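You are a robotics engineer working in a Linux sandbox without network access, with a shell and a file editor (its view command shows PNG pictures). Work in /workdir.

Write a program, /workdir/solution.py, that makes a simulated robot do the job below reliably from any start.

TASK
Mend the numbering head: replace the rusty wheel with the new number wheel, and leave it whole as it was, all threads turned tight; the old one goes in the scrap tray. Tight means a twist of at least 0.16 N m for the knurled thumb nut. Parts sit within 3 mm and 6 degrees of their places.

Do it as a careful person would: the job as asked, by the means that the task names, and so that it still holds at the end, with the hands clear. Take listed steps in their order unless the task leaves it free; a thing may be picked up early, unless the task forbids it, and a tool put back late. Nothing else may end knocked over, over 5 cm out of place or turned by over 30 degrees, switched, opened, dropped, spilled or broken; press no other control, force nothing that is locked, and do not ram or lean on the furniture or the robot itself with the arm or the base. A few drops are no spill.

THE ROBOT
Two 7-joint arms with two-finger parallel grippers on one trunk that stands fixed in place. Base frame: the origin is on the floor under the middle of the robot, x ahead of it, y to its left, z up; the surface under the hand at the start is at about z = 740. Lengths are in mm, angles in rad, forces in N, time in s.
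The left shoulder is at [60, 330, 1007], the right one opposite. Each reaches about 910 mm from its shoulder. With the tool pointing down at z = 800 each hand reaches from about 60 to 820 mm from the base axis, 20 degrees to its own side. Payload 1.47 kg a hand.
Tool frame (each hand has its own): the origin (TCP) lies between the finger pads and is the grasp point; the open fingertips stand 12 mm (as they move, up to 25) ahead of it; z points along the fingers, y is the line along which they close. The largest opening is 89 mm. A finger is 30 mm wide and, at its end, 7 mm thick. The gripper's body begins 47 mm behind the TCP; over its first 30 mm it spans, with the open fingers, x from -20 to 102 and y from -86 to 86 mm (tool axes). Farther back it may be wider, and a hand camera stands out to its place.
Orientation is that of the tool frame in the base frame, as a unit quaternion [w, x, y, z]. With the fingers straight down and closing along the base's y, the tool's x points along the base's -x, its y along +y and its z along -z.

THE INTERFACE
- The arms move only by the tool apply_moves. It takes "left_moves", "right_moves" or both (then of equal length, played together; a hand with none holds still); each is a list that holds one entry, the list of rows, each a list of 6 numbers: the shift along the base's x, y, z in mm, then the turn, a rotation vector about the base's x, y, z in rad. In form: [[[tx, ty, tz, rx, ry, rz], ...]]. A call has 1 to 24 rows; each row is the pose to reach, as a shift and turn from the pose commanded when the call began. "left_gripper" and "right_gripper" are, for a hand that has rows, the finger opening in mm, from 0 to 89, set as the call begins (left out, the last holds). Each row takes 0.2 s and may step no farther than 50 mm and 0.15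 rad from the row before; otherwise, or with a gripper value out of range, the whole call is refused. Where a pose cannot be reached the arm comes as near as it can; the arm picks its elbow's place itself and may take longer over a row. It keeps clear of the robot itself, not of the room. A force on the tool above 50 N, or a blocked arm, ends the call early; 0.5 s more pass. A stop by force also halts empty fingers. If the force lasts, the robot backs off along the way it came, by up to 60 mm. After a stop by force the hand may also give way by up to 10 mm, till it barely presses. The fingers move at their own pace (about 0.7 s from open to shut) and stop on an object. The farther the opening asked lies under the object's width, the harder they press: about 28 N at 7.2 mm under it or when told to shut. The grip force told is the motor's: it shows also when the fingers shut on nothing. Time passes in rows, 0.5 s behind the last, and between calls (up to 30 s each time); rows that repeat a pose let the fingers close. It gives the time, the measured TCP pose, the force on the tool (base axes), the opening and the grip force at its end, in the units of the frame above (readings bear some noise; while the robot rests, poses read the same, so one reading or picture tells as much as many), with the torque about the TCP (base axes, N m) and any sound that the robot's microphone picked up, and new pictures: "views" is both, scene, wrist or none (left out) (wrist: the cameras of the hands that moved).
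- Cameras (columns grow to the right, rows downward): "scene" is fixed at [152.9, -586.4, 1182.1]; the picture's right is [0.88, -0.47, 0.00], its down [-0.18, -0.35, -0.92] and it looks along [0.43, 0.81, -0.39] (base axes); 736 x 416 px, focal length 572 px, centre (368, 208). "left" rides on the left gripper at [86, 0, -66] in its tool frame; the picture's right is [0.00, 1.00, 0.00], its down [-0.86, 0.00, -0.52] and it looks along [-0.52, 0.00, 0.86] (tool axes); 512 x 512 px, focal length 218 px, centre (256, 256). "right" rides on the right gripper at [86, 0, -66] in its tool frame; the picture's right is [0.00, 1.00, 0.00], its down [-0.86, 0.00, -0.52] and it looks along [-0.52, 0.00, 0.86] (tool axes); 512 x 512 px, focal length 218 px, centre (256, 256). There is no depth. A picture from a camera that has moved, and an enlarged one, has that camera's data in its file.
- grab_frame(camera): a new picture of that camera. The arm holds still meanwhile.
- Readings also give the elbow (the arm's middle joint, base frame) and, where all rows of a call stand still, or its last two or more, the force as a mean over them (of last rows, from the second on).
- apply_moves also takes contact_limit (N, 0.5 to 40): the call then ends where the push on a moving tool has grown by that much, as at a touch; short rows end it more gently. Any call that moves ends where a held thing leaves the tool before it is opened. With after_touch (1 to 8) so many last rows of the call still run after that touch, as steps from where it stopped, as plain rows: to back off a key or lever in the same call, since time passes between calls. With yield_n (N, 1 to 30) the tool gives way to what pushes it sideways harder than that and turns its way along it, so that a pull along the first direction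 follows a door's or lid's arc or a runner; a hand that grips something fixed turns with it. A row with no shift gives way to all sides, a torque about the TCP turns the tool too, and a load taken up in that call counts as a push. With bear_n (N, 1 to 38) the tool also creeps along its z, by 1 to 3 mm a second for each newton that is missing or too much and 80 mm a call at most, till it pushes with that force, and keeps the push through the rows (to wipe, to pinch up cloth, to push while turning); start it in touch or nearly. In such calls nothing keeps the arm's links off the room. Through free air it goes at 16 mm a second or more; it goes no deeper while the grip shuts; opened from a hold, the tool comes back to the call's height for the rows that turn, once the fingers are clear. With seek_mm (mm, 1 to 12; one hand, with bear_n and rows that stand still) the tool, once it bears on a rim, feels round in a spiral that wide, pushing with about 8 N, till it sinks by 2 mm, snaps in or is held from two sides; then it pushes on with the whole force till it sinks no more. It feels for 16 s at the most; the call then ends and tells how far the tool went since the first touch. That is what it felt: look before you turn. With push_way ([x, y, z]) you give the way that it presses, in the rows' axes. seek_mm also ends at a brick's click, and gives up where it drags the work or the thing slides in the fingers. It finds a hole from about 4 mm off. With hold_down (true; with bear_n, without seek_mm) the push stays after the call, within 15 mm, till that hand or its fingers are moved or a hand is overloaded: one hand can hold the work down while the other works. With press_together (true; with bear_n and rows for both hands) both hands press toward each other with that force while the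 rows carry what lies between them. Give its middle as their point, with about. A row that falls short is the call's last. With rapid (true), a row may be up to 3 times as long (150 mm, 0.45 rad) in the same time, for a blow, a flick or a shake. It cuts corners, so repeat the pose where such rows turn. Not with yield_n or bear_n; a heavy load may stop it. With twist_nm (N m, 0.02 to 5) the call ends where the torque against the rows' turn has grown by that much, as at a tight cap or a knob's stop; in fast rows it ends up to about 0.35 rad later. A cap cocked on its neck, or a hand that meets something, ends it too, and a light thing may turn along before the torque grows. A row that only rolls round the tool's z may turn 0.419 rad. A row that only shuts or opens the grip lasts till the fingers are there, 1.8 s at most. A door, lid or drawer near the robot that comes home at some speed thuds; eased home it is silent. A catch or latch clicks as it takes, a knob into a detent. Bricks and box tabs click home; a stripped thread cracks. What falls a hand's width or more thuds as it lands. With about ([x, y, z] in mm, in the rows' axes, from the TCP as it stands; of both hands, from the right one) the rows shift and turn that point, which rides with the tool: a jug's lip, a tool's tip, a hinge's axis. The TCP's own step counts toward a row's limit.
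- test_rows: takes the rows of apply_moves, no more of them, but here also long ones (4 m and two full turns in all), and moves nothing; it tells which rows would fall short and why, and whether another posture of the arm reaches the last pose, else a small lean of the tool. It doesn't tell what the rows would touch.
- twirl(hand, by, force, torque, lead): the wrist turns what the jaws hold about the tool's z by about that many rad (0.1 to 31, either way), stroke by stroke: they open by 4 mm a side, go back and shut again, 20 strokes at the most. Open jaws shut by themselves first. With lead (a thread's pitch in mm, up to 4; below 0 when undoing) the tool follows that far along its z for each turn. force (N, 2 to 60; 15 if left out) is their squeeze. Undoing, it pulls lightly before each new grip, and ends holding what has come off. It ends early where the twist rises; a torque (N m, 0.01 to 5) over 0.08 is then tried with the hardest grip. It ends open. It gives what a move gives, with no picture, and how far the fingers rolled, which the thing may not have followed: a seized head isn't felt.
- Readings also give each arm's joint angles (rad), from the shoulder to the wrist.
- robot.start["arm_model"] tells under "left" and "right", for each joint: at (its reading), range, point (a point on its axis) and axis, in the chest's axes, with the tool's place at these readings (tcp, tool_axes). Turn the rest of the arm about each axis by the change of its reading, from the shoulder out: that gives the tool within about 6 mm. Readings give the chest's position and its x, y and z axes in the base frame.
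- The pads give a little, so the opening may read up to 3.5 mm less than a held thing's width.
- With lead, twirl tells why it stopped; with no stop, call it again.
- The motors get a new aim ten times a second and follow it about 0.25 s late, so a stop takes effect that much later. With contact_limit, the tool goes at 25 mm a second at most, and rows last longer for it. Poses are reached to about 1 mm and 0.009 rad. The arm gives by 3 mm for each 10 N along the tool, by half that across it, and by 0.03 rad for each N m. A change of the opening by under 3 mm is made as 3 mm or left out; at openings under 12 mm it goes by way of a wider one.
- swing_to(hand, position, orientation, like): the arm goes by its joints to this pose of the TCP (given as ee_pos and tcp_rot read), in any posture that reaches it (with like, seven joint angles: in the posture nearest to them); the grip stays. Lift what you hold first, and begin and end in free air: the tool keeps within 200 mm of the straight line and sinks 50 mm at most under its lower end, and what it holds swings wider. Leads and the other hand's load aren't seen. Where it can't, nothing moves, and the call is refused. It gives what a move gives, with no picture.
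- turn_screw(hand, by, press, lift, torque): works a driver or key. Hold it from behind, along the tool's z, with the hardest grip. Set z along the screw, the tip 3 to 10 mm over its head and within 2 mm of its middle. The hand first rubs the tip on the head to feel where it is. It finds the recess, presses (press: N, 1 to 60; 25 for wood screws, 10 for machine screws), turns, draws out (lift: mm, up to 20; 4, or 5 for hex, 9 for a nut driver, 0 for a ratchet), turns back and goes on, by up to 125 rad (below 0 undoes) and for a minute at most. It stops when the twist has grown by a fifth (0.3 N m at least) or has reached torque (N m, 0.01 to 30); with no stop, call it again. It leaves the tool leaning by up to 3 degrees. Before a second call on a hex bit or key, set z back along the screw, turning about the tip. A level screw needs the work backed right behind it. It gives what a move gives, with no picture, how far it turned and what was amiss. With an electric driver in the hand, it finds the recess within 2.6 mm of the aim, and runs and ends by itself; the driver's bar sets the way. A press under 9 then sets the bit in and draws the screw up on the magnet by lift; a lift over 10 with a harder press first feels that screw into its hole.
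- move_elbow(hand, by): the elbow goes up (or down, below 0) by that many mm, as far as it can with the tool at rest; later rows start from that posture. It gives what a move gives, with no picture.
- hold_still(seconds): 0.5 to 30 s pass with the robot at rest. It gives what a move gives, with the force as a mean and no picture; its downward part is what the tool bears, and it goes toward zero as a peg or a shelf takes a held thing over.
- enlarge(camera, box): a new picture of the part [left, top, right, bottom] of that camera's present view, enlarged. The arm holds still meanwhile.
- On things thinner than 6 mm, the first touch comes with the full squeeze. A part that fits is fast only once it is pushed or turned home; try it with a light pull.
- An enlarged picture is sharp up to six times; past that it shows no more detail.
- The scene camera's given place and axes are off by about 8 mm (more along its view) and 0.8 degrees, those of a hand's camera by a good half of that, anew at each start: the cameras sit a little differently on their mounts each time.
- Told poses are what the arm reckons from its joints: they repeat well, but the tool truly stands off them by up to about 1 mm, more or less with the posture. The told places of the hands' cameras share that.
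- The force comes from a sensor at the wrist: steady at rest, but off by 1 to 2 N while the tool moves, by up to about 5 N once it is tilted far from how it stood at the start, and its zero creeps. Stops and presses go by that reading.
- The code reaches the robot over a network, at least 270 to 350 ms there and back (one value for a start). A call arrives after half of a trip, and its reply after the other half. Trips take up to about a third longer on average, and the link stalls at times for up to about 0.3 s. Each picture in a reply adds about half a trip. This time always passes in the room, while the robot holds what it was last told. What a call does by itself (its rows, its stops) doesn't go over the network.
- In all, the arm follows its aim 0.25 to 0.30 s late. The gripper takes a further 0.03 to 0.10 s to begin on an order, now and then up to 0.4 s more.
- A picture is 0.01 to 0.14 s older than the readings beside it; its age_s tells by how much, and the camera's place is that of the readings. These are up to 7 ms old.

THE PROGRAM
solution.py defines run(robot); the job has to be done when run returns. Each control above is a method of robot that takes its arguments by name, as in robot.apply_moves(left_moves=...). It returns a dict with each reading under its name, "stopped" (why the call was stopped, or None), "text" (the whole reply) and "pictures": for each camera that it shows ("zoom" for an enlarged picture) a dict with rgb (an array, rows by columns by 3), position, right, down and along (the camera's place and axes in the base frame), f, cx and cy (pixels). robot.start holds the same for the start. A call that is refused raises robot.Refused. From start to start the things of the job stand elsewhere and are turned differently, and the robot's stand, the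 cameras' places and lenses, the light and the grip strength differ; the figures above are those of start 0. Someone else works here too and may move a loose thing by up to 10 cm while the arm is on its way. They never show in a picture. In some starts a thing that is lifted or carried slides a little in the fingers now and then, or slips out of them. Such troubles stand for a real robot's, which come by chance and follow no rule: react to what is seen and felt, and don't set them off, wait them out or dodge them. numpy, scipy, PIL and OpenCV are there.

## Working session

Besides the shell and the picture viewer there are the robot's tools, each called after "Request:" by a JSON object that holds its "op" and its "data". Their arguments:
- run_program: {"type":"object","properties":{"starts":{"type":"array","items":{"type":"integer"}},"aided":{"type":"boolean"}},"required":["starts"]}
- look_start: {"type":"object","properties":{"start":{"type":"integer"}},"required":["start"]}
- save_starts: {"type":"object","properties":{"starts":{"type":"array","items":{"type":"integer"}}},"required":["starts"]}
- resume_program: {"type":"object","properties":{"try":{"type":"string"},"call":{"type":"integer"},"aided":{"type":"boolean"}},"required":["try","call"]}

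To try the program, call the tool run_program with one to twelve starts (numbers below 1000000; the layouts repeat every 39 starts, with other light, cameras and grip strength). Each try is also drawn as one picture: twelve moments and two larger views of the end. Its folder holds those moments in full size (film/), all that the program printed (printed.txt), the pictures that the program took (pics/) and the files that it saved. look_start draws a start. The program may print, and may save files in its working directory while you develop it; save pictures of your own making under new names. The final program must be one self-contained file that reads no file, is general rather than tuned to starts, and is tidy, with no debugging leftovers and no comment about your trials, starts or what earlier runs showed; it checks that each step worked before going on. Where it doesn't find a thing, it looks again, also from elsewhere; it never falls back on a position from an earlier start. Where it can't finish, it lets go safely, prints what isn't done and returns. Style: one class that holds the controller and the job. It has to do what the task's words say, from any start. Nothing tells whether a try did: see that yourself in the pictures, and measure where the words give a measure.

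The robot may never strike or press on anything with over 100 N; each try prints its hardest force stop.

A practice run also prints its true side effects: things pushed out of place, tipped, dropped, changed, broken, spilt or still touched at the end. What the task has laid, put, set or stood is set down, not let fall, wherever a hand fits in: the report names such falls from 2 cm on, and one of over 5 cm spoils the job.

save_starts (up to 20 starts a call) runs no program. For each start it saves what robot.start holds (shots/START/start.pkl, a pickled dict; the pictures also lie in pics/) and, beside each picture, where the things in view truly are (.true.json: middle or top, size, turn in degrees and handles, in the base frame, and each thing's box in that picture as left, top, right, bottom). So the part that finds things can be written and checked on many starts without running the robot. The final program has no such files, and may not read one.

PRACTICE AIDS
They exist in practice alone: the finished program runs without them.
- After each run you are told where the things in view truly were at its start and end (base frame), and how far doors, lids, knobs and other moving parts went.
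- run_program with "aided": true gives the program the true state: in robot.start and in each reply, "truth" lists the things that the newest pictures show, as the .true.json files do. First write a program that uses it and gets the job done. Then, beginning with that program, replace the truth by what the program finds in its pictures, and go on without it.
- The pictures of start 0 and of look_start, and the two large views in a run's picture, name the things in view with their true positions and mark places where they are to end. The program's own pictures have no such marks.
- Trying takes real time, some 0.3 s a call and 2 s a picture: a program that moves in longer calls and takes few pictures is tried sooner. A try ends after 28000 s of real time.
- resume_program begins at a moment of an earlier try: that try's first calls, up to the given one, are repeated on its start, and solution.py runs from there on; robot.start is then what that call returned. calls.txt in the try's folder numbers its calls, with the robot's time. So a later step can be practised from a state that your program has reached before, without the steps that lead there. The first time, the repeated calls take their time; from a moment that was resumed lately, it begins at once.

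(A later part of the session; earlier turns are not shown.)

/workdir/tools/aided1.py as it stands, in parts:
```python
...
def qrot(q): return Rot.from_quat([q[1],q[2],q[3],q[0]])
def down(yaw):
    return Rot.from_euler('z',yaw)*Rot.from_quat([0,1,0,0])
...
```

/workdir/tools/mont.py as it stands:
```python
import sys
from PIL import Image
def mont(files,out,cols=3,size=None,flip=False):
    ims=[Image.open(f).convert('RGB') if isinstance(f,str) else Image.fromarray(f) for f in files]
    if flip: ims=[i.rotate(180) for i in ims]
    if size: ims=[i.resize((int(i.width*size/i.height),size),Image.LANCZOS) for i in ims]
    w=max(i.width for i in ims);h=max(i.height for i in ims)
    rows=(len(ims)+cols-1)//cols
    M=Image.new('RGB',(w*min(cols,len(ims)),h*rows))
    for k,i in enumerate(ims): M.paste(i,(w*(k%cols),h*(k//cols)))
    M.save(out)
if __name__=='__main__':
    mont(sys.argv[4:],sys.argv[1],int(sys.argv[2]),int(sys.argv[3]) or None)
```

Request:
{"op": "run_program", "data": {"starts": [0,3,6,11,28], "aided": true}}

```text
start 0: the program ran to its end; ended at 471 s after 229 calls; force stops 0; side effects: none; picture: runs/008_start0/film.png
truly, at the start (base frame, mm): numbering head stand middle [483.0, 87.0, 796.0], turned -43.0 degrees; number wheel middle [478.0, 81.0, 778.0], turned -43.0 degrees; number wheel middle [478.0, 81.0, 790.0], turned -43.0 degrees; number wheel middle [478.0, 81.0, 802.0], turned -43.0 degrees; new number wheel middle [629.0, -140.0, 746.0], turned 157.0 degrees; number wheel middle [478.0, 81.0, 826.0], turned -43.0 degrees; end plate middle [488.0, 92.0, 836.0], turned -43.0 degrees; knurled thumb nut middle [478.0, 81.0, 849.0], turned -43.0 degrees; rusty wheel middle [478.0, 81.0, 814.0],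 turned -43.0 degrees; scrap top [618.0, 239.0, 744.0], turned -81.0 degrees; scrap tray middle [618.0, 239.0, 751.0], turned -81.0 degrees
truly, at the end (base frame, mm): numbering head stand middle [483.0, 87.0, 796.0], turned -43.0 degrees; number wheel middle [478.0, 81.0, 778.0], turned -43.0 degrees; number wheel middle [478.0, 81.0, 790.0], turned -43.0 degrees; number wheel middle [478.0, 81.0, 802.0], turned -43.0 degrees; new number wheel middle [637.0, -139.0, 746.0], turned 157.0 degrees; number wheel middle [478.0, 81.0, 814.0], turned -42.0 degrees; end plate middle [488.0, 92.0, 834.0], turned -43.0 degrees; knurled thumb nut middle [478.0, 81.0, 849.0], turned -28.0 degrees; rusty wheel middle [471.0, -140.0, 746.0], turned -43.0 degrees; scrap top [618.0, 239.0, 744.0], turned -81.0 degrees; scrap tray middle [618.0, 239.0, 751.0], turned -81.0 degrees; numbering head leaflet middle [883.0, 88.0, 873.0], turned -91.0 degrees

start 3: the program ran to its end; ended at 400 s after 186 calls; force stops 0; side effects: none; picture: runs/008_start3/film.png
truly, at the start (base frame, mm): numbering head stand middle [574.0, -139.0, 796.0], turned -124.0 degrees; number wheel middle [567.0, -135.0, 778.0], turned -124.0 degrees; number wheel middle [567.0, -135.0, 790.0], turned -124.0 degrees; number wheel middle [567.0, -135.0, 802.0], turned -124.0 degrees; new number wheel middle [618.0, -388.0, 746.0], turned -147.0 degrees; number wheel middle [567.0, -135.0, 826.0], turned -124.0 degrees; end plate middle [580.0, -143.0, 836.0], turned -124.0 degrees; knurled thumb nut middle [567.0, -135.0, 849.0], turned -124.0 degrees; rusty wheel middle [567.0, -135.0, 814.0], turned -124.0 degrees; scrap top [635.0, 99.0, 744.0], turned -76.0 degrees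; scrap tray middle [635.0, 99.0, 751.0], turned -76.0 degrees
truly, at the end (base frame, mm): numbering head stand middle [574.0, -139.0, 796.0], turned -124.0 degrees; number wheel middle [567.0, -135.0, 778.0], turned -124.0 degrees; number wheel middle [567.0, -135.0, 790.0], turned -124.0 degrees; number wheel middle [567.0, -135.0, 802.0], turned -124.0 degrees; new number wheel middle [601.0, -454.0, 746.0], turned -137.0 degrees; number wheel middle [567.0, -135.0, 814.0], turned -126.0 degrees; end plate middle [580.0, -143.0, 834.0], turned -124.0 degrees; knurled thumb nut middle [567.0, -135.0, 849.0], turned 96.0 degrees; rusty wheel middle [511.0, -279.0, 746.0], turned -124.0 degrees; scrap top [635.0, 99.0, 744.0], turned -76.0 degrees; scrap tray middle [635.0, 99.0, 751.0], turned -76.0 degrees; numbering head leaflet middle [910.0, 21.0, 873.0], turned -95.0 degrees

start 6: the program ran to its end; ended at 405 s after 181 calls; force stops 0; side effects: none; picture: runs/008_start6/film.png
truly, at the start (base frame, mm): numbering head stand middle [523.0, -74.0, 796.0], turned -102.0 degrees; number wheel middle [515.0, -72.0, 778.0], turned -102.0 degrees; number wheel middle [515.0, -72.0, 790.0], turned -102.0 degrees; number wheel middle [515.0, -72.0, 802.0], turned -102.0 degrees; new number wheel middle [649.0, -231.0, 746.0], turned 130.0 degrees; number wheel middle [515.0, -72.0, 826.0], turned -102.0 degrees; end plate middle [530.0, -76.0, 836.0], turned -102.0 degrees; knurled thumb nut middle [515.0, -72.0, 849.0], turned -102.0 degrees; rusty wheel middle [515.0, -72.0, 814.0], turned -102.0 degrees; scrap top [608.0, 156.0, 744.0], turned -85.0 degrees; scrap tray middle [608.0, 156.0, 751.0], turned -85.0 degrees
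truly, at the end (base frame, mm): numbering head stand middle [523.0, -74.0, 796.0], turned -102.0 degrees; number wheel middle [515.0, -72.0, 778.0], turned -102.0 degrees; number wheel middle [515.0, -72.0, 790.0], turned -102.0 degrees; number wheel middle [515.0, -72.0, 802.0], turned -102.0 degrees; new number wheel middle [515.0, -72.0, 814.0], turned 114.0 degrees; number wheel middle [515.0, -72.0, 826.0], turned -102.0 degrees; end plate middle [530.0, -75.0, 836.0], turned -102.0 degrees; knurled thumb nut middle [515.0, -72.0, 849.0], turned 105.0 degrees; rusty wheel middle [490.0, 79.0, 746.0], turned -102.0 degrees; scrap top [608.0, 156.0, 744.0], turned -85.0 degrees; scrap tray middle [608.0, 156.0, 751.0], turned -85.0 degrees; numbering head leaflet middle [915.0, 8.0, 873.0], turned -67.0 degrees

start 11: the program ran to its end; ended at 449 s after 185 calls; force stops 0; side effects: none; picture: runs/008_start11/film.png
truly, at the start (base frame, mm): numbering head stand middle [612.0, 427.0, 796.0], turned 1.0 degrees; number wheel middle [612.0, 419.0, 778.0], turned 1.0 degrees; number wheel middle [612.0, 419.0, 790.0], turned 1.0 degrees; number wheel middle [612.0, 419.0, 802.0], turned 1.0 degrees; new number wheel middle [560.0, 86.0, 746.0], turned 13.0 degrees; number wheel middle [612.0, 419.0, 826.0], turned 1.0 degrees; end plate middle [612.0, 434.0, 836.0], turned 1.0 degrees; knurled thumb nut middle [612.0, 419.0, 849.0], turned 1.0 degrees; rusty wheel middle [612.0, 419.0, 814.0], turned 1.0 degrees; scrap top [549.0, 636.0, 744.0], turned -76.0 degrees
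truly, at the end (base frame, mm): numbering head stand middle [612.0, 427.0, 796.0], turned 1.0 degrees; number wheel middle [612.0, 419.0, 778.0], turned 1.0 degrees; number wheel middle [612.0, 419.0, 790.0], turned 1.0 degrees; number wheel middle [612.0, 419.0, 802.0], turned 1.0 degrees; new number wheel middle [561.0, 81.0, 746.0], turned 13.0 degrees; number wheel middle [612.0, 419.0, 814.0], turned -12.0 degrees; end plate middle [472.0, 361.0, 744.0], turned -3.0 degrees; knurled thumb nut middle [612.0, 419.0, 849.0], turned 32.0 degrees; rusty wheel middle [629.0, 240.0, 746.0], turned 1.0 degrees; scrap top [549.0, 636.0, 744.0], turned -76.0 degrees; scrap tray middle [549.0, 636.0, 751.0], turned -76.0 degrees; numbering head leaflet middle [934.0, 483.0, 873.0], turned -83.0 degrees

start 28: the program ran to its end; ended at 448 s after 223 calls; force stops 0; side effects: none; picture: runs/008_start28/film.png
truly, at the start (base frame, mm): numbering head stand middle [705.0, -51.0, 796.0], turned -117.0 degrees; number wheel middle [698.0, -48.0, 778.0], turned -117.0 degrees; number wheel middle [698.0, -48.0, 790.0], turned -117.0 degrees; number wheel middle [698.0, -48.0, 802.0], turned -117.0 degrees; new number wheel middle [650.0, -243.0, 746.0], turned -69.0 degrees; number wheel middle [698.0, -48.0, 826.0], turned -117.0 degrees; end plate middle [711.0, -55.0, 836.0], turned -117.0 degrees; knurled thumb nut middle [698.0, -48.0, 849.0], turned -117.0 degrees; rusty wheel middle [698.0, -48.0, 814.0], turned -117.0 degrees; scrap top [707.0, 127.0, 744.0], turned -99.0 degrees; scrap tray middle [707.0, 127.0, 751.0], turned -99.0 degrees
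truly, at the end (base frame, mm): numbering head stand middle [705.0, -51.0, 796.0], turned -117.0 degrees; number wheel middle [698.0, -48.0, 778.0], turned -117.0 degrees; number wheel middle [698.0, -48.0, 790.0], turned -117.0 degrees; number wheel middle [698.0, -48.0, 802.0], turned -117.0 degrees; new number wheel middle [698.0, -48.0, 814.0], turned -117.0 degrees; number wheel middle [439.0, -61.0, 746.0], turned -111.0 degrees; end plate middle [711.0, -55.0, 834.0], turned -118.0 degrees; knurled thumb nut middle [698.0, -48.0, 849.0], turned -102.0 degrees; rusty wheel middle [550.0, 80.0, 746.0], turned -117.0 degrees; scrap top [707.0, 127.0, 744.0], turned -99.0 degrees; scrap tray middle [707.0, 127.0, 751.0], turned -99.0 degrees; numbering head leaflet middle [964.0, -149.0, 873.0], turned -117.0 degrees
```

```bash
cd /workdir; mkdir -p data; for d in runs/008*; do cp $d/data.pkl data/$(basename $d).pkl; done; ls -la data
```

```text
total 143128
drwxr-xr-x 2 agent agent     4096 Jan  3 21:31 .
drwxr-xr-x 9 agent agent     4096 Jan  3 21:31 ..
-rw-r--r-- 1 agent agent 29310551 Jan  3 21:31 008_start0.pkl
-rw-r--r-- 1 agent agent 29309523 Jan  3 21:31 008_start11.pkl
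-rw-r--r-- 1 agent agent 29310855 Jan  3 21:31 008_start28.pkl
-rw-r--r-- 1 agent agent 29309961 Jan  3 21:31 008_start3.pkl
-rw-r--r-- 1 agent agent 29309934 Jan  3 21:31 008_start6.pkl
```

```bash
cd /workdir; cat > tools/sh.sh <<'E'
sed -E 's/stopped in row ([0-9]+) \((left|right) hand\): the force on the tool changed by as much as was asked[^"]*/CONTACT r\1/; s/numbering head stand/stand/; s/knurled thumb //; s/\.0([],])/\1/g; s/ +/ /g'
E
bash tools/sh.sh < runs/008_start6/log.txt | tail -n +12 | cut -c1-330; for s in 0 3 11 28; do echo == $s; python3 -c "
import pickle
D=pickle.load(open('data/008_start$s.pkl','rb'))
last={}
for i,d in enumerate(D[1:],1):
    o=[]
    for t in d['truth']:
        if 'centre' in t and t['centre'][2]<760:
            v=(t['centre'],t['yaw'],t['tilt'])
            if last.get(t['name'])!=v: o.append((t['name'],v))
            last[t['name']]=v
    if o: print(i,d['tag'],o)
"; done
```

```text
[305] 119.0 plate grip: p [529.7, -75.4, 857.2] rv [ 0.1 0. -12.1] F [0.1, -1.5, -0.4] M [0, 0.04, -0.02] open 36.1 grip 27.9 []
[319] 127.7 set: p [409.9, -179.5, 765.2] rv [ 0.2 0. -11.9] F [0, 0, 0] M [-0.02, 0.02, 0.01] open 36.1 grip 28.4 ["CONTACT r1"]
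[328] 137.9 wheel grip: p [515.2, -72.9, 846] rv [ 0.1 0. -30. ] F [0.5, -0.2, -0.3] M [0.05, 0.07, 0.01] open 40.3 grip 27.9 []
[344] 147.6 set: p [411.1, 40.1, 765.8] rv [ 0.1 0. -30. ] F [0.4, -0.3, -0.2] M [0.04, 0.04, 0.01] open 40.3 grip 27.4 ["CONTACT r1"]
[354] 157.9 rusty grip: p [515.2, -72.6, 833.3] rv [ 0.1 0. -30. ] F [0.1, -0.3, -0.1] M [0.04, 0, 0.01] open 40.3 grip 28.1 []
[369] 167.6 set: p [490.5, 79.1, 765.3] rv [ 0.1 0. -30. ] F [0.5, -0.4, 0.3] M [0.02, 0.06, 0.01] open 40.3 grip 27.7 ["CONTACT r1"]
[381] 183.2 new pick: p [649.1, -231.1, 765.1] rv [ 0. 0.2 -13.9] F [-0.2, -0.4, 0] M [0.04, 0.01, 0] open 40.3 grip 28.1 []
[391] 190.1 hover: p [514.9, -72.4, 881.6] rv [ 0.1 0.1 -29.7] F [-0.1, -0.1, -1.1] M [0, -0.01, 0] open 40.3 grip 28.1 []
 truth [('new number wheel', [515, -72, 863], 114, 0)]
[395] 192.6 new in: p [515.5, -72.2, 875.5] rv [ 0.1 0.1 -29.7] F [-0.6, -0.6, -1.2] M [0.02, 0.01, 0] open 40.3 grip 27.8 ["CONTACT r1"]
[428] 204.4 SYNC: p [515.4, -72.9, 832.9] rv [ 0.3 0.3 -30.2] F [-0.4, 0, 0] M [0, -0.01, 0.01] open 40.3 grip 27.8 ['the right tool went since the first touch: [0, -0.9, -32.7]', 'stopped in row 4 (right hand): it sank and bears again, or is held from two sides; the commanded pose is now the measured one']
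[431] 205.6 new in2: p [515.5, -72.8, 832.9] rv [ 0.3 0.2 -30.2] F [-1.7, -0.9, 4] M [-0.08, 0.05, 0] open 40.3 grip 28.1 []
 truth [('stand', [523, -74, 796], -102, 0), ('new number wheel', [515, -73, 814], 114, 0)]
[448] 221.4 wheel pick: p [409.4, 40.5, 766] rv [ 0.3 0.2 -30.2] F [-0.1, -0.5, 0.1] M [0.05, -0.01, 0] open 40.3 grip 27.9 []
[456] 227.2 hover: p [515.5, -71.4, 882.7] rv [ 0.5 0.3 -30.3] F [0.2, -0.2, -1.1] M [0.02, 0.02, 0.01] open 40.3 grip 27.8 []
 truth [('number wheel', [515, -72, 778], -102, 0), ('number wheel', [515, -72, 790], -102, 0), ('number wheel', [515, -72, 802], -102, 0), ('new number wheel', [515, -73, 814], 114, 0), ('number wheel', [516, -72, 862], -102, 0), ('rusty wheel', [490, 79, 746], -102, 0)]
[460] 229.4 wheel in: p [515.8, -71.1, 877.5] rv [ 0.5 0.3 -30.2] F [-0.1, -0.5, -0.4] M [0.03, -0.01, 0] open 40.3 grip 27.7 ["CONTACT r1"]
[488] 237.7 SYNC: p [513.6, -72.1, 845.6] rv [ 0.3 -0.2 -29.9] F [0, 0.1, 0.1] M [-0.01, 0.03, 0] open 40.3 grip 28.5 ['the right tool went since the first touch: [-2.1, -1.1, -31.7]', 'stopped in row 4 (right hand): it sank and bears again, or is held from two sides; the commanded pose is now the measured one']
[492] 238.8 wheel in2: p [513.8, -71.9, 845.6] rv [ 0.2 -0.2 -29.9] F [-2.1, -1.4, 5.4] M [-0.06, 0.09, 0] open 40.3 grip 27.6 []
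 truth [('stand', [523, -74, 796], -102, 0), ('number wheel', [515, -72, 778], -102, 0), ('number wheel', [515, -72, 790], -102, 0), ('number wheel', [515, -72, 802], -102, 0), ('new number wheel', [515, -73, 814], 114, 0), ('number wheel', [515, -72, 826], -102, 0), ('rusty wheel', [490, 79, 746], -102, 0)]
[510] 254.7 plate pick: p [410.3, -180.2, 765] rv [ 0.2 -0.2 -12.1] F [-0.1, -0.1, 0.1] M [0.04, -0.03, 0] open 36.1 grip 28.2 []
[518] 260.8 hover: p [529.6, -74.6, 882] rv [ 0.3 -0.2 -12.1] F [0, -0.1, -1.5] M [-0.01, -0.01, 0] open 36.1 grip 28.0 []
 truth [('end plate', [529, -74, 861], -102, 0)]
[525] 264.0 plate in: p [530.2, -75.6, 857.1] rv [ 0.2 -0.2 -12.2] F [-0.1, -0.8, -0.1] M [0.03, 0.01, -0.02] open 36.1 grip 28.4 ["CONTACT r1"]
 truth [('stand', [523, -74, 796], -102, 0), ('end plate', [530, -75, 836], -102, 0)]
[541] 277.9 nut pick: p [490.2, -219.8, 768.3] rv [ 0.2 -0.2 -12.1] F [-0.2, -0.3, -0.1] M [0.05, -0.03, 0.01] open 28.1 grip 27.9 []
[552] 284.9 hover: p [515.9, -71.8, 881.9] rv [ 0.6 0. 12.3] F [0, -0.3, -0.8] M [0.02, 0.02, 0.01] open 28.1 grip 28.3 []
 truth [('nut', [515, -71, 862], 118, 0)]
[558] 287.0 nut in: p [515.8, -71.7, 879.9] rv [ 0.6 0.1 12.3] F [0, -0.3, -0.4] M [0.01, 0.03, 0] open 28.1 grip 27.9 ["CONTACT r1"]
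 truth [('stand', [523, -74, 796], -102, 0), ('nut', [516, -71, 860], 118, 0)]
[587] 292.5 SYNC: p [515.5, -72.8, 875.6] rv [ 0.5 0.2 74.2] F [-1.6, -2.6, 2.5] M [-0.02, 0.04, 0.04] open 28.1 grip 28.4 []
 truth [('stand', [523, -74, 796], -102, 0), ('nut', [515, -72, 856], -180, 0)]
[596] 294.2 pull: p [515.5, -72.8, 875.6] rv [ 0.4 0.1 74.1] F [1.4, -3.3, -1.6] M [0.03, -0.02, 0.02] open 28.1 grip 27.9 []
[631] 305.2 stroke 10.4: p [515.2, -73, 873.2] rv [ 0.4 0. 74.2] F [0.5, -3.8, -0.4] M [0.05, -0.01, 0.02] open 28.1 grip 27.6 []
[663] 314.9 stroke 15.600000000000001: p [515.2, -73.2, 872.2] rv [ 0.4 0.1 74.5] F [0.3, -4.1, 0] M [0.02, 0, 0.03] open 28.5 grip 27.7 []
[689] 324.1 stroke 20.8: p [515.4, -72.7, 870.8] rv [ 0.5 0.1 74.4] F [1.4, -2.2, -0.4] M [0.01, -0.05, 0.02] open 28.5 grip 28.0 []
[716] 333.2 stroke 26.0: p [515.1, -73.1, 870.3] rv [ 0.4 0.1 74.2] F [0.8, -4, 0.1] M [0.05, -0.01, 0.03] open 28.5 grip 28.3 []
 truth [('stand', [523, -74, 796], -102, 0), ('nut', [515, -72, 852], 67, 0)]
[872] 390.7 twirl: p [514.7, -72.8, 867.3] rv [ 0.5 -0.4 179.7] F [-0.6, -0.3, -0.3] M [0.03, -0.09, 0] open 43.3 grip 0.0 ['fingers rolled: 11.362', 'strokes: 6', 'stopped: the twist at the wrist rose to the torque asked for']
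 truth [('stand', [523, -74, 796], -102, 0), ('number wheel', [515, -72, 778], -102, 0), ('number wheel', [515, -72, 790], -102, 0), ('number wheel', [515, -72, 802], -102, 0), ('new number wheel', [515, -72, 814], 114, 0), ('number wheel', [515, -72, 826], -102, 0), ('end plate', [530, -75, 836], -102, 1), ('nut', [515, -72, 84
[886] 396.3 twist: p [514.6, -73, 867.4] rv [ -0.5 -0.2 -152.8] F [0.7, -1.2, -0.2] M [-0.01, -0.1, 0.49] open 28.1 grip 27.8 []
 truth [('stand', [523, -74, 796], -102, 0), ('nut', [515, -72, 849], 105, 0)]
== 0
1 survey [('new number wheel', ([629.0, -140.0, 746.0], 157.0, 0)), ('scrap tray', ([618.0, 239.0, 751.0], -81.0, 0))]
9 on plate [('knurled thumb nut', ([531.0, -60.0, 748.0], -7.0, 0))]
11 on wheel [('end plate', ([410.0, -60.0, 744.0], -43.0, 0))]
13 on rusty [('number wheel', ([611.0, -20.0, 746.0], -43.0, 0))]
15 far new [('rusty wheel', ([471.0, -140.0, 746.0], -43.0, 0))]
17 held new [('new number wheel', ([637.0, -139.0, 746.0], 157.0, 0))]
== 3
1 survey [('new number wheel', ([618.0, -388.0, 746.0], -147.0, 0)), ('scrap tray', ([635.0, 99.0, 751.0], -76.0, 0))]
9 on plate [('knurled thumb nut', ([470.0, -20.0, 748.0], 60.0, 0))]
11 on wheel [('end plate', ([611.0, -280.0, 744.0], -124.0, 0))]
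13 on rusty [('number wheel', ([430.0, -200.0, 746.0], -124.0, 0))]
15 far new [('rusty wheel', ([511.0, -279.0, 746.0], -124.0, 0))]
16 table new [('new number wheel', ([601.0, -454.0, 746.0], -137.0, 0))]
== 11
1 survey [('new number wheel', ([560.0, 86.0, 746.0], 13.0, 0)), ('scrap tray', ([549.0, 636.0, 751.0], -76.0, 0))]
9 on plate [('knurled thumb nut', ([550.0, 280.0, 748.0], -13.0, 0))]
11 on wheel [('end plate', ([470.0, 361.0, 744.0], 1.0, 0))]
13 on rusty [('number wheel', ([471.0, 479.0, 746.0], 1.0, 0))]
15 far new [('rusty wheel', ([629.0, 240.0, 746.0], 1.0, 0))]
17 held new [('new number wheel', ([561.0, 81.0, 746.0], 13.0, 0))]
27 held plate [('end plate', ([472.0, 361.0, 744.0], -3.0, 0))]
== 28
1 survey [('new number wheel', ([650.0, -243.0, 746.0], -69.0, 0)), ('scrap tray', ([707.0, 127.0, 751.0], -99.0, 0))]
9 on plate [('knurled thumb nut', ([550.0, -20.0, 748.0], -134.0, 0))]
11 on wheel [('end plate', ([590.0, -160.0, 744.0], -117.0, 0))]
13 on rusty [('number wheel', ([509.0, -100.0, 746.0], -117.0, 0))]
15 far new [('rusty wheel', ([550.0, 80.0, 746.0], -117.0, 0))]
21 table wheel [('number wheel', ([439.0, -61.0, 746.0], -111.0, 0))]
```

```bash
cd /workdir; for s in 0 11; do echo == $s; bash tools/sh.sh < runs/008_start$s/log.txt | grep -v truth | grep -A2 'new pick\|plate pick' | cut -c1-330; done; for s in 0 3 11 28; do echo == $s;  bash tools/sh.sh < runs/008_start$s/log.txt | grep -v truth | grep ' in:\|pull\|twirl\|twist\|first touch' | sed 's/rv \[[^]]*\]//; s/open.*grip [0-9.]*//' | cut -c1-200; done
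```

```text
== 0
[457] 220.7 new pick: p [628.4, -140, 764.7] rv [-0.1 0. 12.9] F [0.2, -0.1, -0.4] M [-0.01, 0, 0] open 40.4 grip 28.1 []
[459] 222.4 SYNC: p [629, -139.9, 903.4] rv [-0.1 0. 12.9] F [-0.1, 0.2, -0.4] M [-0.02, -0.02, 0] open 0.0 grip 22.5 ['stopped in row 3 (right hand): the held thing left the tool; the commanded pose is now the measured one']
[464] 227.4 hover: p [478.1, 80.5, 881.9] rv [-0.1 0.1 29. ] F [0, 0, -0.5] M [0.01, 0, 0] open 0.0 grip 22.8 []
--
[585] 293.8 plate pick: p [410.1, -59.7, 765.7] rv [ 0.2 -0.8 47. ] F [-0.2, -0.3, 2.3] M [-0.08, 0.11, 0.02] open 36.0 grip 28.0 []
[593] 300.3 hover: p [488.1, 91.6, 882.8] rv [ 0.1 -0.7 47. ] F [-0.1, -0.3, -1.9] M [0.04, 0, 0] open 36.0 grip 28.3 []
[598] 302.8 plate in: p [488.3, 91.8, 856.8] rv [ 0.2 -0.9 47. ] F [-0.7, -1.3, 1.9] M [0.08, 0, 0.01] open 36.0 grip 27.8 []
== 11
[385] 186.1 new pick: p [559.7, 85.8, 765.5] rv [-0.1 -0.1 12.9] F [0.2, 0.7, -0.4] M [-0.09, 0.08, 0.01] open 40.4 grip 28.0 []
[387] 187.7 SYNC: p [559.8, 85.1, 905] rv [-0.1 -0.1 12.9] F [0.2, 0.3, -0.5] M [-0.05, 0.03, 0] open 0.0 grip 22.8 ['stopped in row 3 (left hand): the held thing left the tool; the commanded pose is now the measured one']
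[392] 193.4 hover: p [612.3, 418.6, 882.8] rv [ -0. -0.3 108.8] F [0.2, 0.6, -0.6] M [-0.1, 0.03, 0.01] open 0.0 grip 22.5 []
--
[536] 268.9 plate pick: p [470.3, 359.9, 765.2] rv [ 0.4 0.1 91.1] F [0.6, 0.2, -0.4] M [-0.04, 0.1, 0.01] open 36.0 grip 27.7 []
[537] 270.4 SYNC: p [470.2, 358.5, 877.7] rv [-0.1 0.4 91. ] F [0.6, 0.2, -0.5] M [-0.05, 0.1, -0.01] open 0.0 grip 20.5 ['stopped in row 3 (left hand): the held thing left the tool; the commanded pose is now the measured one']
[541] 274.6 hover: p [611.5, 433.7, 881.6] rv [-0.1 0.4 91. ] F [0.3, 0.4, -0.4] M [-0.07, 0.05, 0] open 0.0 grip 21.1 []
== 0
[290] 109.8 pull 34.0: p [477.4, 80.7, 876.4]  F [-1.5, 2, -3.7] M [0.05, -0.01, 0.03]  []
[313] 116.6 pull 36.0: p [477.3, 80.9, 876.8]  F [-1.4, 2.1, -3.6] M [0, -0.02, 0.01]  []
[335] 123.2 pull 38.0: p [477.6, 80.6, 879.6]  F [-0.1, -0.2, -1.1] M [0.01, -0.02, 0]  []
[467] 229.5 new in: p [479, 80.5, 875.6]  F [0.1, -0.5, 0.2] M [0.03, 0.01, 0.01]  ["CONTACT r1"]
[514] 247.1 SYNC: p [479.7, 76.9, 875.6]  F [1.5, 2, 6.9] M [0.08, 0, 0]  ['the right tool went since the first touch: [0.6, -3.4, 0]']
[544] 270.1 wheel in: p [477.2, 81.2, 875.6]  F [-0.2, 0, -1.3] M [-0.01, -0.02, 0]  ["CONTACT r1"]
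[568] 278.0 SYNC: p [477.3, 80.8, 833.3]  F [0.1, -0.2, 0] M [0.04, -0.04, 0]  ['the right tool went since the first touch: [-0.1, -0.5, -32.7]', 'stopped in row 4 (right hand): it sank and bears agai
[598] 302.8 plate in: p [488.3, 91.8, 856.8]  F [-0.7, -1.3, 1.9] M [0.08, 0, 0.01]  []
[646] 343.5 nut in: p [477.8, 81.1, 876.5]  F [-0.2, -0.5, -0.3] M [0, -0.06, 0.02]  ["CONTACT r1"]
[669] 348.5 pull: p [477.7, 81, 876]  F [-3.3, -2.1, 0.7] M [0.01, -0.01, -0.02]  []
[939] 454.8 twirl: p [477, 81.4, 866.7]  F [-0.2, -0.3, -0.4] M [0.04, -0.03, 0.01]  ['fingers rolled: 9.058', 'strokes: 5', 'stopped: the twist at the wrist rose to the torque asked for']
[949] 459.8 twist: p [476.7, 81.2, 867]  F [-0.1, -0.8, -0.4] M [0.04, -0.04, 0.31]  []
[957] 461.5 twist: p [476.7, 81.2, 867]  F [-0.1, -0.1, -0.4] M [-0.01, -0.01, 0.29]  []
[964] 463.3 twist: p [476.8, 81.2, 866.9]  F [0.2, -0.4, -0.4] M [0.08, 0, 0.41]  []
== 3
[237] 92.9 pull 36.4: p [567.2, -135.2, 876.3]  F [2, 1.5, -6.9] M [0, -0.06, 0.02]  []
[278] 103.0 pull 41.6: p [566.6, -135.1, 880]  F [0.2, 0.3, -1.1] M [-0.05, 0.03, 0.01]  []
[388] 187.9 new in: p [567.6, -136.3, 876.6]  F [0.3, 0.1, 0.4] M [-0.04, 0.05, 0.01]  ["CONTACT r1"]
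[430] 205.4 SYNC: p [567.6, -136.2, 876.6]  F [-1.2, -3.6, 7.5] M [-0.15, 0.07, 0.01]  ['the right tool went since the first touch: [-0.1, 0.1, 0]']
[463] 229.9 wheel in: p [565.4, -131.5, 865.6]  F [-0.2, 0.5, 0.1] M [-0.08, 0.01, 0.01]  ["CONTACT r1"]
[485] 237.6 SYNC: p [565.5, -131.9, 833]  F [-0.4, 0.5, 0.4] M [-0.09, -0.04, 0.02]  ['the right tool went since the first touch: [-0.1, -0.3, -32.7]', 'stopped in row 4 (right hand): it sank and bear
[516] 262.5 plate in: p [579.5, -143.4, 858.1]  F [-0.3, 0.6, 0.1] M [-0.12, 0, 0.01]  ["CONTACT r1"]
[545] 284.2 nut in: p [567.2, -135.2, 876.1]  F [-0.2, 0.3, 1] M [-0.09, 0.04, 0]  ["CONTACT r1"]
[574] 291.1 pull: p [567.1, -135.3, 874.8]  F [1.1, -1.6, 0.2] M [-0.14, 0.05, 0.02]  []
[793] 383.3 twirl: p [567, -135.1, 866.3]  F [-0.6, 0.1, 0] M [-0.04, -0.07, -0.01]  ['fingers rolled: 11.397', 'strokes: 6', 'stopped: the twist at the wrist rose to the torque asked for']
[805] 388.1 twist: p [567, -135.2, 866.2]  F [-0.1, 0.3, -0.1] M [-0.09, -0.02, 0.27]  []
[814] 389.9 twist: p [567, -135.2, 866.2]  F [0.1, -0.1, -0.1] M [-0.07, -0.01, 0.35]  []
[822] 391.8 twist: p [567.2, -135.1, 866.2]  F [0.2, -0.4, 0.3] M [-0.06, -0.02, 0.49]  []
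== 11
[226] 87.8 pull 36.4: p [611.8, 419.3, 876.3]  F [1.7, 0.1, -5.1] M [0.01, 0, 0.04]  []
[263] 97.5 pull 41.6: p [611.3, 419.3, 879.6]  F [0.2, -0.1, -1.1] M [0.01, 0.03, 0.01]  []
[395] 195.5 new in: p [612.1, 418.7, 875.9]  F [0.1, 0.4, 0.1] M [-0.07, 0.07, 0.02]  ["CONTACT r1"]
[433] 213.1 SYNC: p [612, 418.6, 875.8]  F [-0.5, 1.5, 7.7] M [-0.07, 0.09, 0.02]  ['the left tool went since the first touch: [-0.1, 0, 0]']
[467] 238.4 wheel in: p [611, 419.6, 865.6]  F [1.5, 0.9, -0.7] M [-0.06, 0.02, 0.02]  ["CONTACT r1"]
[517] 252.5 SYNC: p [611.8, 420.1, 832.3]  F [0.5, 0.2, 0.1] M [-0.07, 0.01, 0.01]  ['the left tool went since the first touch: [0, 0.7, -0.6]', 'stopped in row 4 (left hand): it sank and bears again,
[545] 277.0 plate in: p [611.9, 433.4, 875.8]  F [0.3, 0.5, 0] M [-0.08, 0.09, 0.01]  ["CONTACT r1"]
[596] 294.6 SYNC: p [614.4, 434.2, 875.9]  F [-2.6, 1.4, 8.9] M [-0.21, 0.19, -0.02]  ['the left tool went since the first touch: [2.3, 0.8, 0]']
[638] 325.0 nut in: p [612.5, 417.9, 879.7]  F [0.3, 0.6, -0.2] M [-0.11, 0.07, 0.01]  ["CONTACT r1"]
[666] 331.8 pull: p [610.9, 418.5, 876.1]  F [-4.2, -0.2, 0.1] M [-0.14, 0.01, 0.03]  []
[886] 437.0 twirl: p [612.7, 418.5, 867.9]  F [0.7, 0.8, -0.3] M [-0.11, 0.11, 0]  ['fingers rolled: 14.748', 'strokes: 7', 'stopped: the twist at the wrist rose to the torque asked for']
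[897] 442.5 twist: p [612.1, 419.2, 867.5]  F [0.6, 0.9, 0.3] M [-0.1, 0.12, 0.47]  []
== 28
[307] 110.2 pull 34.0: p [698.8, -47.4, 876.3]  F [4.2, 1.2, -2.5] M [0.05, -0.09, -0.02]  []
[330] 116.8 pull 36.0: p [698.6, -47.5, 876.9]  F [4.7, 1.4, -2.4] M [0.03, 0.01, -0.03]  []
[355] 123.5 pull 38.0: p [698.1, -47.8, 879.4]  F [0.2, 0.1, -0.6] M [-0.02, 0.02, 0]  []
[487] 218.9 new in: p [698.7, -48.2, 833.8]  F [-0.2, -0.4, 2.9] M [-0.02, 0.17, 0]  []
[511] 240.5 wheel in: p [698.6, -47.3, 876.5]  F [0.4, -0.5, 0.9] M [0.02, 0.12, -0.01]  ["CONTACT r1"]
[560] 258.0 SYNC: p [700, -47, 876.6]  F [-2.1, 0.1, 8.2] M [0.03, 0.21, -0.01]  ['the right tool went since the first touch: [1.6, 0.6, 0.1]']
[590] 282.4 plate in: p [711.5, -57, 876.9]  F [0, -0.2, -0.2] M [0.02, 0.07, 0]  ["CONTACT r1"]
[607] 287.8 SYNC: p [712.5, -54.6, 856.5]  F [0.2, 0.2, 0.2] M [-0.01, 0.05, 0]  ['the right tool went since the first touch: [1, 2.4, -20.3]', 'stopped in row 4 (right hand): it sank and bears again,
[640] 313.7 nut in: p [697.7, -47.7, 876.2]  F [0.3, -0.2, 0] M [0.02, 0.06, -0.02]  ["CONTACT r1"]
[661] 318.6 pull: p [698.4, -47.1, 875.9]  F [5.2, 2.3, -0.1] M [0.02, 0.15, -0.01]  []
[939] 431.4 twirl: p [698.2, -47.3, 865]  F [0.5, -0.2, -0.1] M [0.01, 0.06, -0.02]  ['fingers rolled: 9.058', 'strokes: 5', 'stopped: the twist at the wrist rose to the torque asked for']
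[949] 436.6 twist: p [698, -47.2, 865]  F [-0.1, -1.5, -0.1] M [0.12, 0.09, 0.31]  []
[957] 438.4 twist: p [698.2, -47.3, 865]  F [0.1, -1.4, -0.3] M [0.11, 0.08, 0.45]  []
```

```bash
cd /workdir; python3 -c "
import pickle,sys
sys.path.insert(0,'tools')
from mont import mont
D=pickle.load(open('data/008_start6.pkl','rb'))
print([(i,d['tag']) for i,d in enumerate(D)])
mont([D[i]['pic']['rgb'] for i in (3,4,5,8,9,10,12,14,16,17,26,31)],'view/a.png',4,flip=True)
"
```

```text
[(0, 'start'), (1, 'survey'), (2, 'survey'), (3, 'cal'), (4, 'cal'), (5, 'cal'), (6, 'cal'), (7, 'head'), (8, 'held nut'), (9, 'on plate'), (10, 'held plate'), (11, 'on wheel'), (12, 'held wheel'), (13, 'on rusty'), (14, 'held rusty'), (15, 'far new'), (16, 'table new'), (17, 'held new'), (18, 'stand'), (19, 'on new'), (20, 'far wheel'), (21, 'table wheel'), (22, 'held wheel'), (23, 'stand'), (24, 'on wheel'), (25, 'far plate'), (26, 'table plate'), (27, 'held plate'), (28, 'stand'), (29, 'on plate'), (30, 'far nut'), (31, 'table nut'), (32, 'held nut'), (33, 'stand'), (34, 'end')]
```

View /workdir/view/a.png

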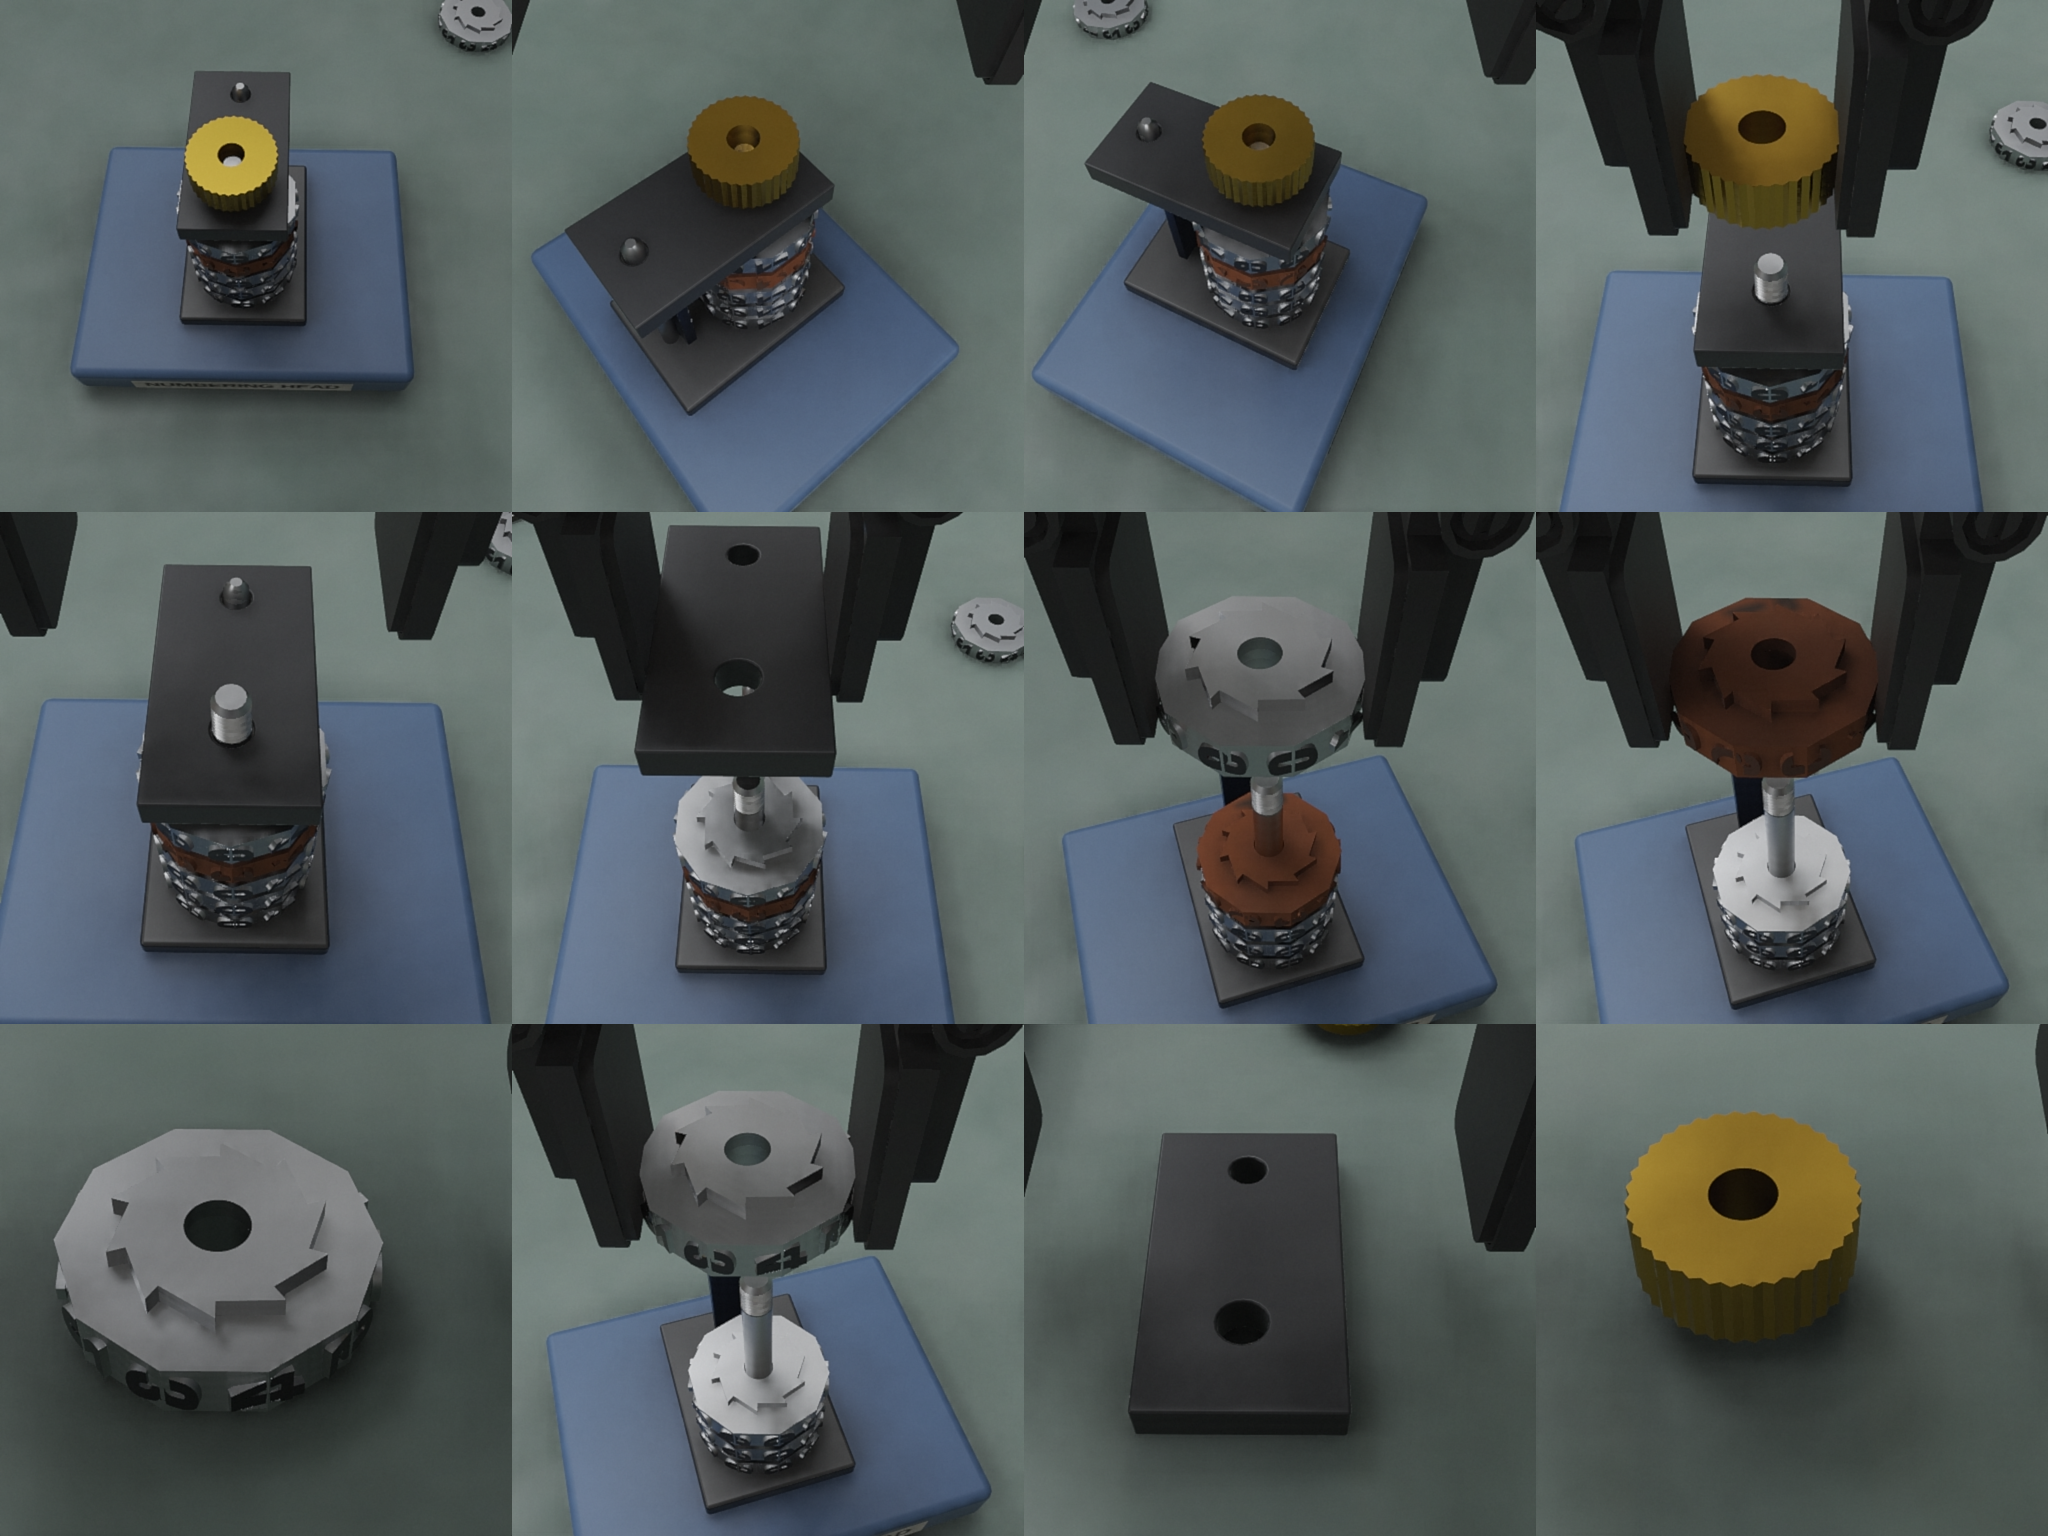

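```bash
cd /workdir
python3 -c "
import pickle,sys,numpy as np
sys.path.insert(0,'tools')
from base import *
for s in (0,3,6,11,28):
  D=pickle.load(open(f'data/008_start{s}.pkl','rb'))
  for i,d in enumerate(D[1:],1):
    if d['tag'].startswith('held'):
      for t in d['truth']:
        if 'centre' in t and t['centre'][2]>865 and 'leaf' not in t['name']:
            R=qrot(d['quat']); ty=np.degrees((R*down(0).inv()).as_euler('zyx')[0])
            print(s,i,t['name'],R.inv().apply(np.array(t['centre'])-d['pos']).round(1),round((t['yaw']+90-ty+180)%360-180),t['tilt'],d['open'])
"; python3 -c "
import pickle,sys
sys.path.insert(0,'tools')
from mont import mont
L=[]
for s in (0,3,11,28):
    D=pickle.load(open(f'data/008_start{s}.pkl','rb'))
    L+=[D[i]['pic']['rgb'] for i in (12,10,15,16 if s!=3 else 21)]
mont(L,'view/a.png',4,size=420,flip=True)
"
```

```text
0 8 knurled thumb nut [-0.3  0.  19.9] 35 0 28.8
0 10 end plate [-0.5 -0.1 19.8] 0 1 36.0
0 12 number wheel [ 0.1 -0.6 19.2] 18 0 40.4
0 14 rusty wheel [-0.8 -0.  18.7] 18 0 40.4
0 22 number wheel [-0.9  0.5 19.5] 18 0 40.4
0 27 end plate [ 0.4 -0.8 21.1] 0 0 36.0
0 32 knurled thumb nut [-0.3 -0.1 19.9] 36 0 28.8
3 8 knurled thumb nut [-0.3 -0.2 20.1] -176 0 28.8
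3 10 end plate [-0.5  0.2 21.2] 0 1 36.0
3 12 number wheel [-0.1  0.3 19.7] 18 0 40.4
3 14 rusty wheel [-0.2  0.  19. ] 18 0 40.4
3 22 number wheel [-3.1  0.2 20. ] 18 0 40.4
3 27 end plate [-0.5  0.3 22.9] 0 0 36.0
3 32 knurled thumb nut [-0.2  0.2 19.6] -176 0 28.8
6 8 knurled thumb nut [ 1.   0.5 19.6] -164 0 28.1
6 10 end plate [ 0.1  0.5 20.7] 0 1 36.1
6 12 number wheel [ 0.1  0.3 19.9] 18 0 40.3
6 14 rusty wheel [ 0.1  0.8 19.8] 18 0 40.3
6 17 new number wheel [ 0.8  1.1 18.5] -126 0 40.3
6 22 number wheel [-1.3 -0.5 19.5] 18 0 40.3
6 27 end plate [ 1.5  0.4 20.6] 0 0 36.1
6 32 knurled thumb nut [ 0.2  0.8 20.1] -164 0 28.1
11 8 knurled thumb nut [-0.3 -0.  19.9] -11 0 28.4
11 10 end plate [ 0.1 -0.7 21. ] 0 1 36.0
11 12 number wheel [ 0.8 -0.7 20. ] -18 0 40.4
11 14 rusty wheel [ 0.5 -0.2 18.7] -18 0 40.4
11 22 number wheel [ 0.5  0.2 18.9] -18 0 40.4
11 32 knurled thumb nut [-1.4  0.  19.4] -14 0 28.0
28 8 knurled thumb nut [ 1.  -0.5 20.3] -18 0 27.9
28 10 end plate [ 0.2 -1.  20.1] 0 1 35.9
28 12 number wheel [ 0.6 -0.6 22. ] 18 0 40.5
28 14 rusty wheel [-0.3  0.1 19.1] 18 0 40.5
28 17 new number wheel [-0.2 -1.2 19.5] 18 0 40.5
28 27 end plate [ 0.8  0.4 21.3] -1 0 35.9
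28 32 knurled thumb nut [ 0.4 -0.3 19.2] -18 0 27.9
```

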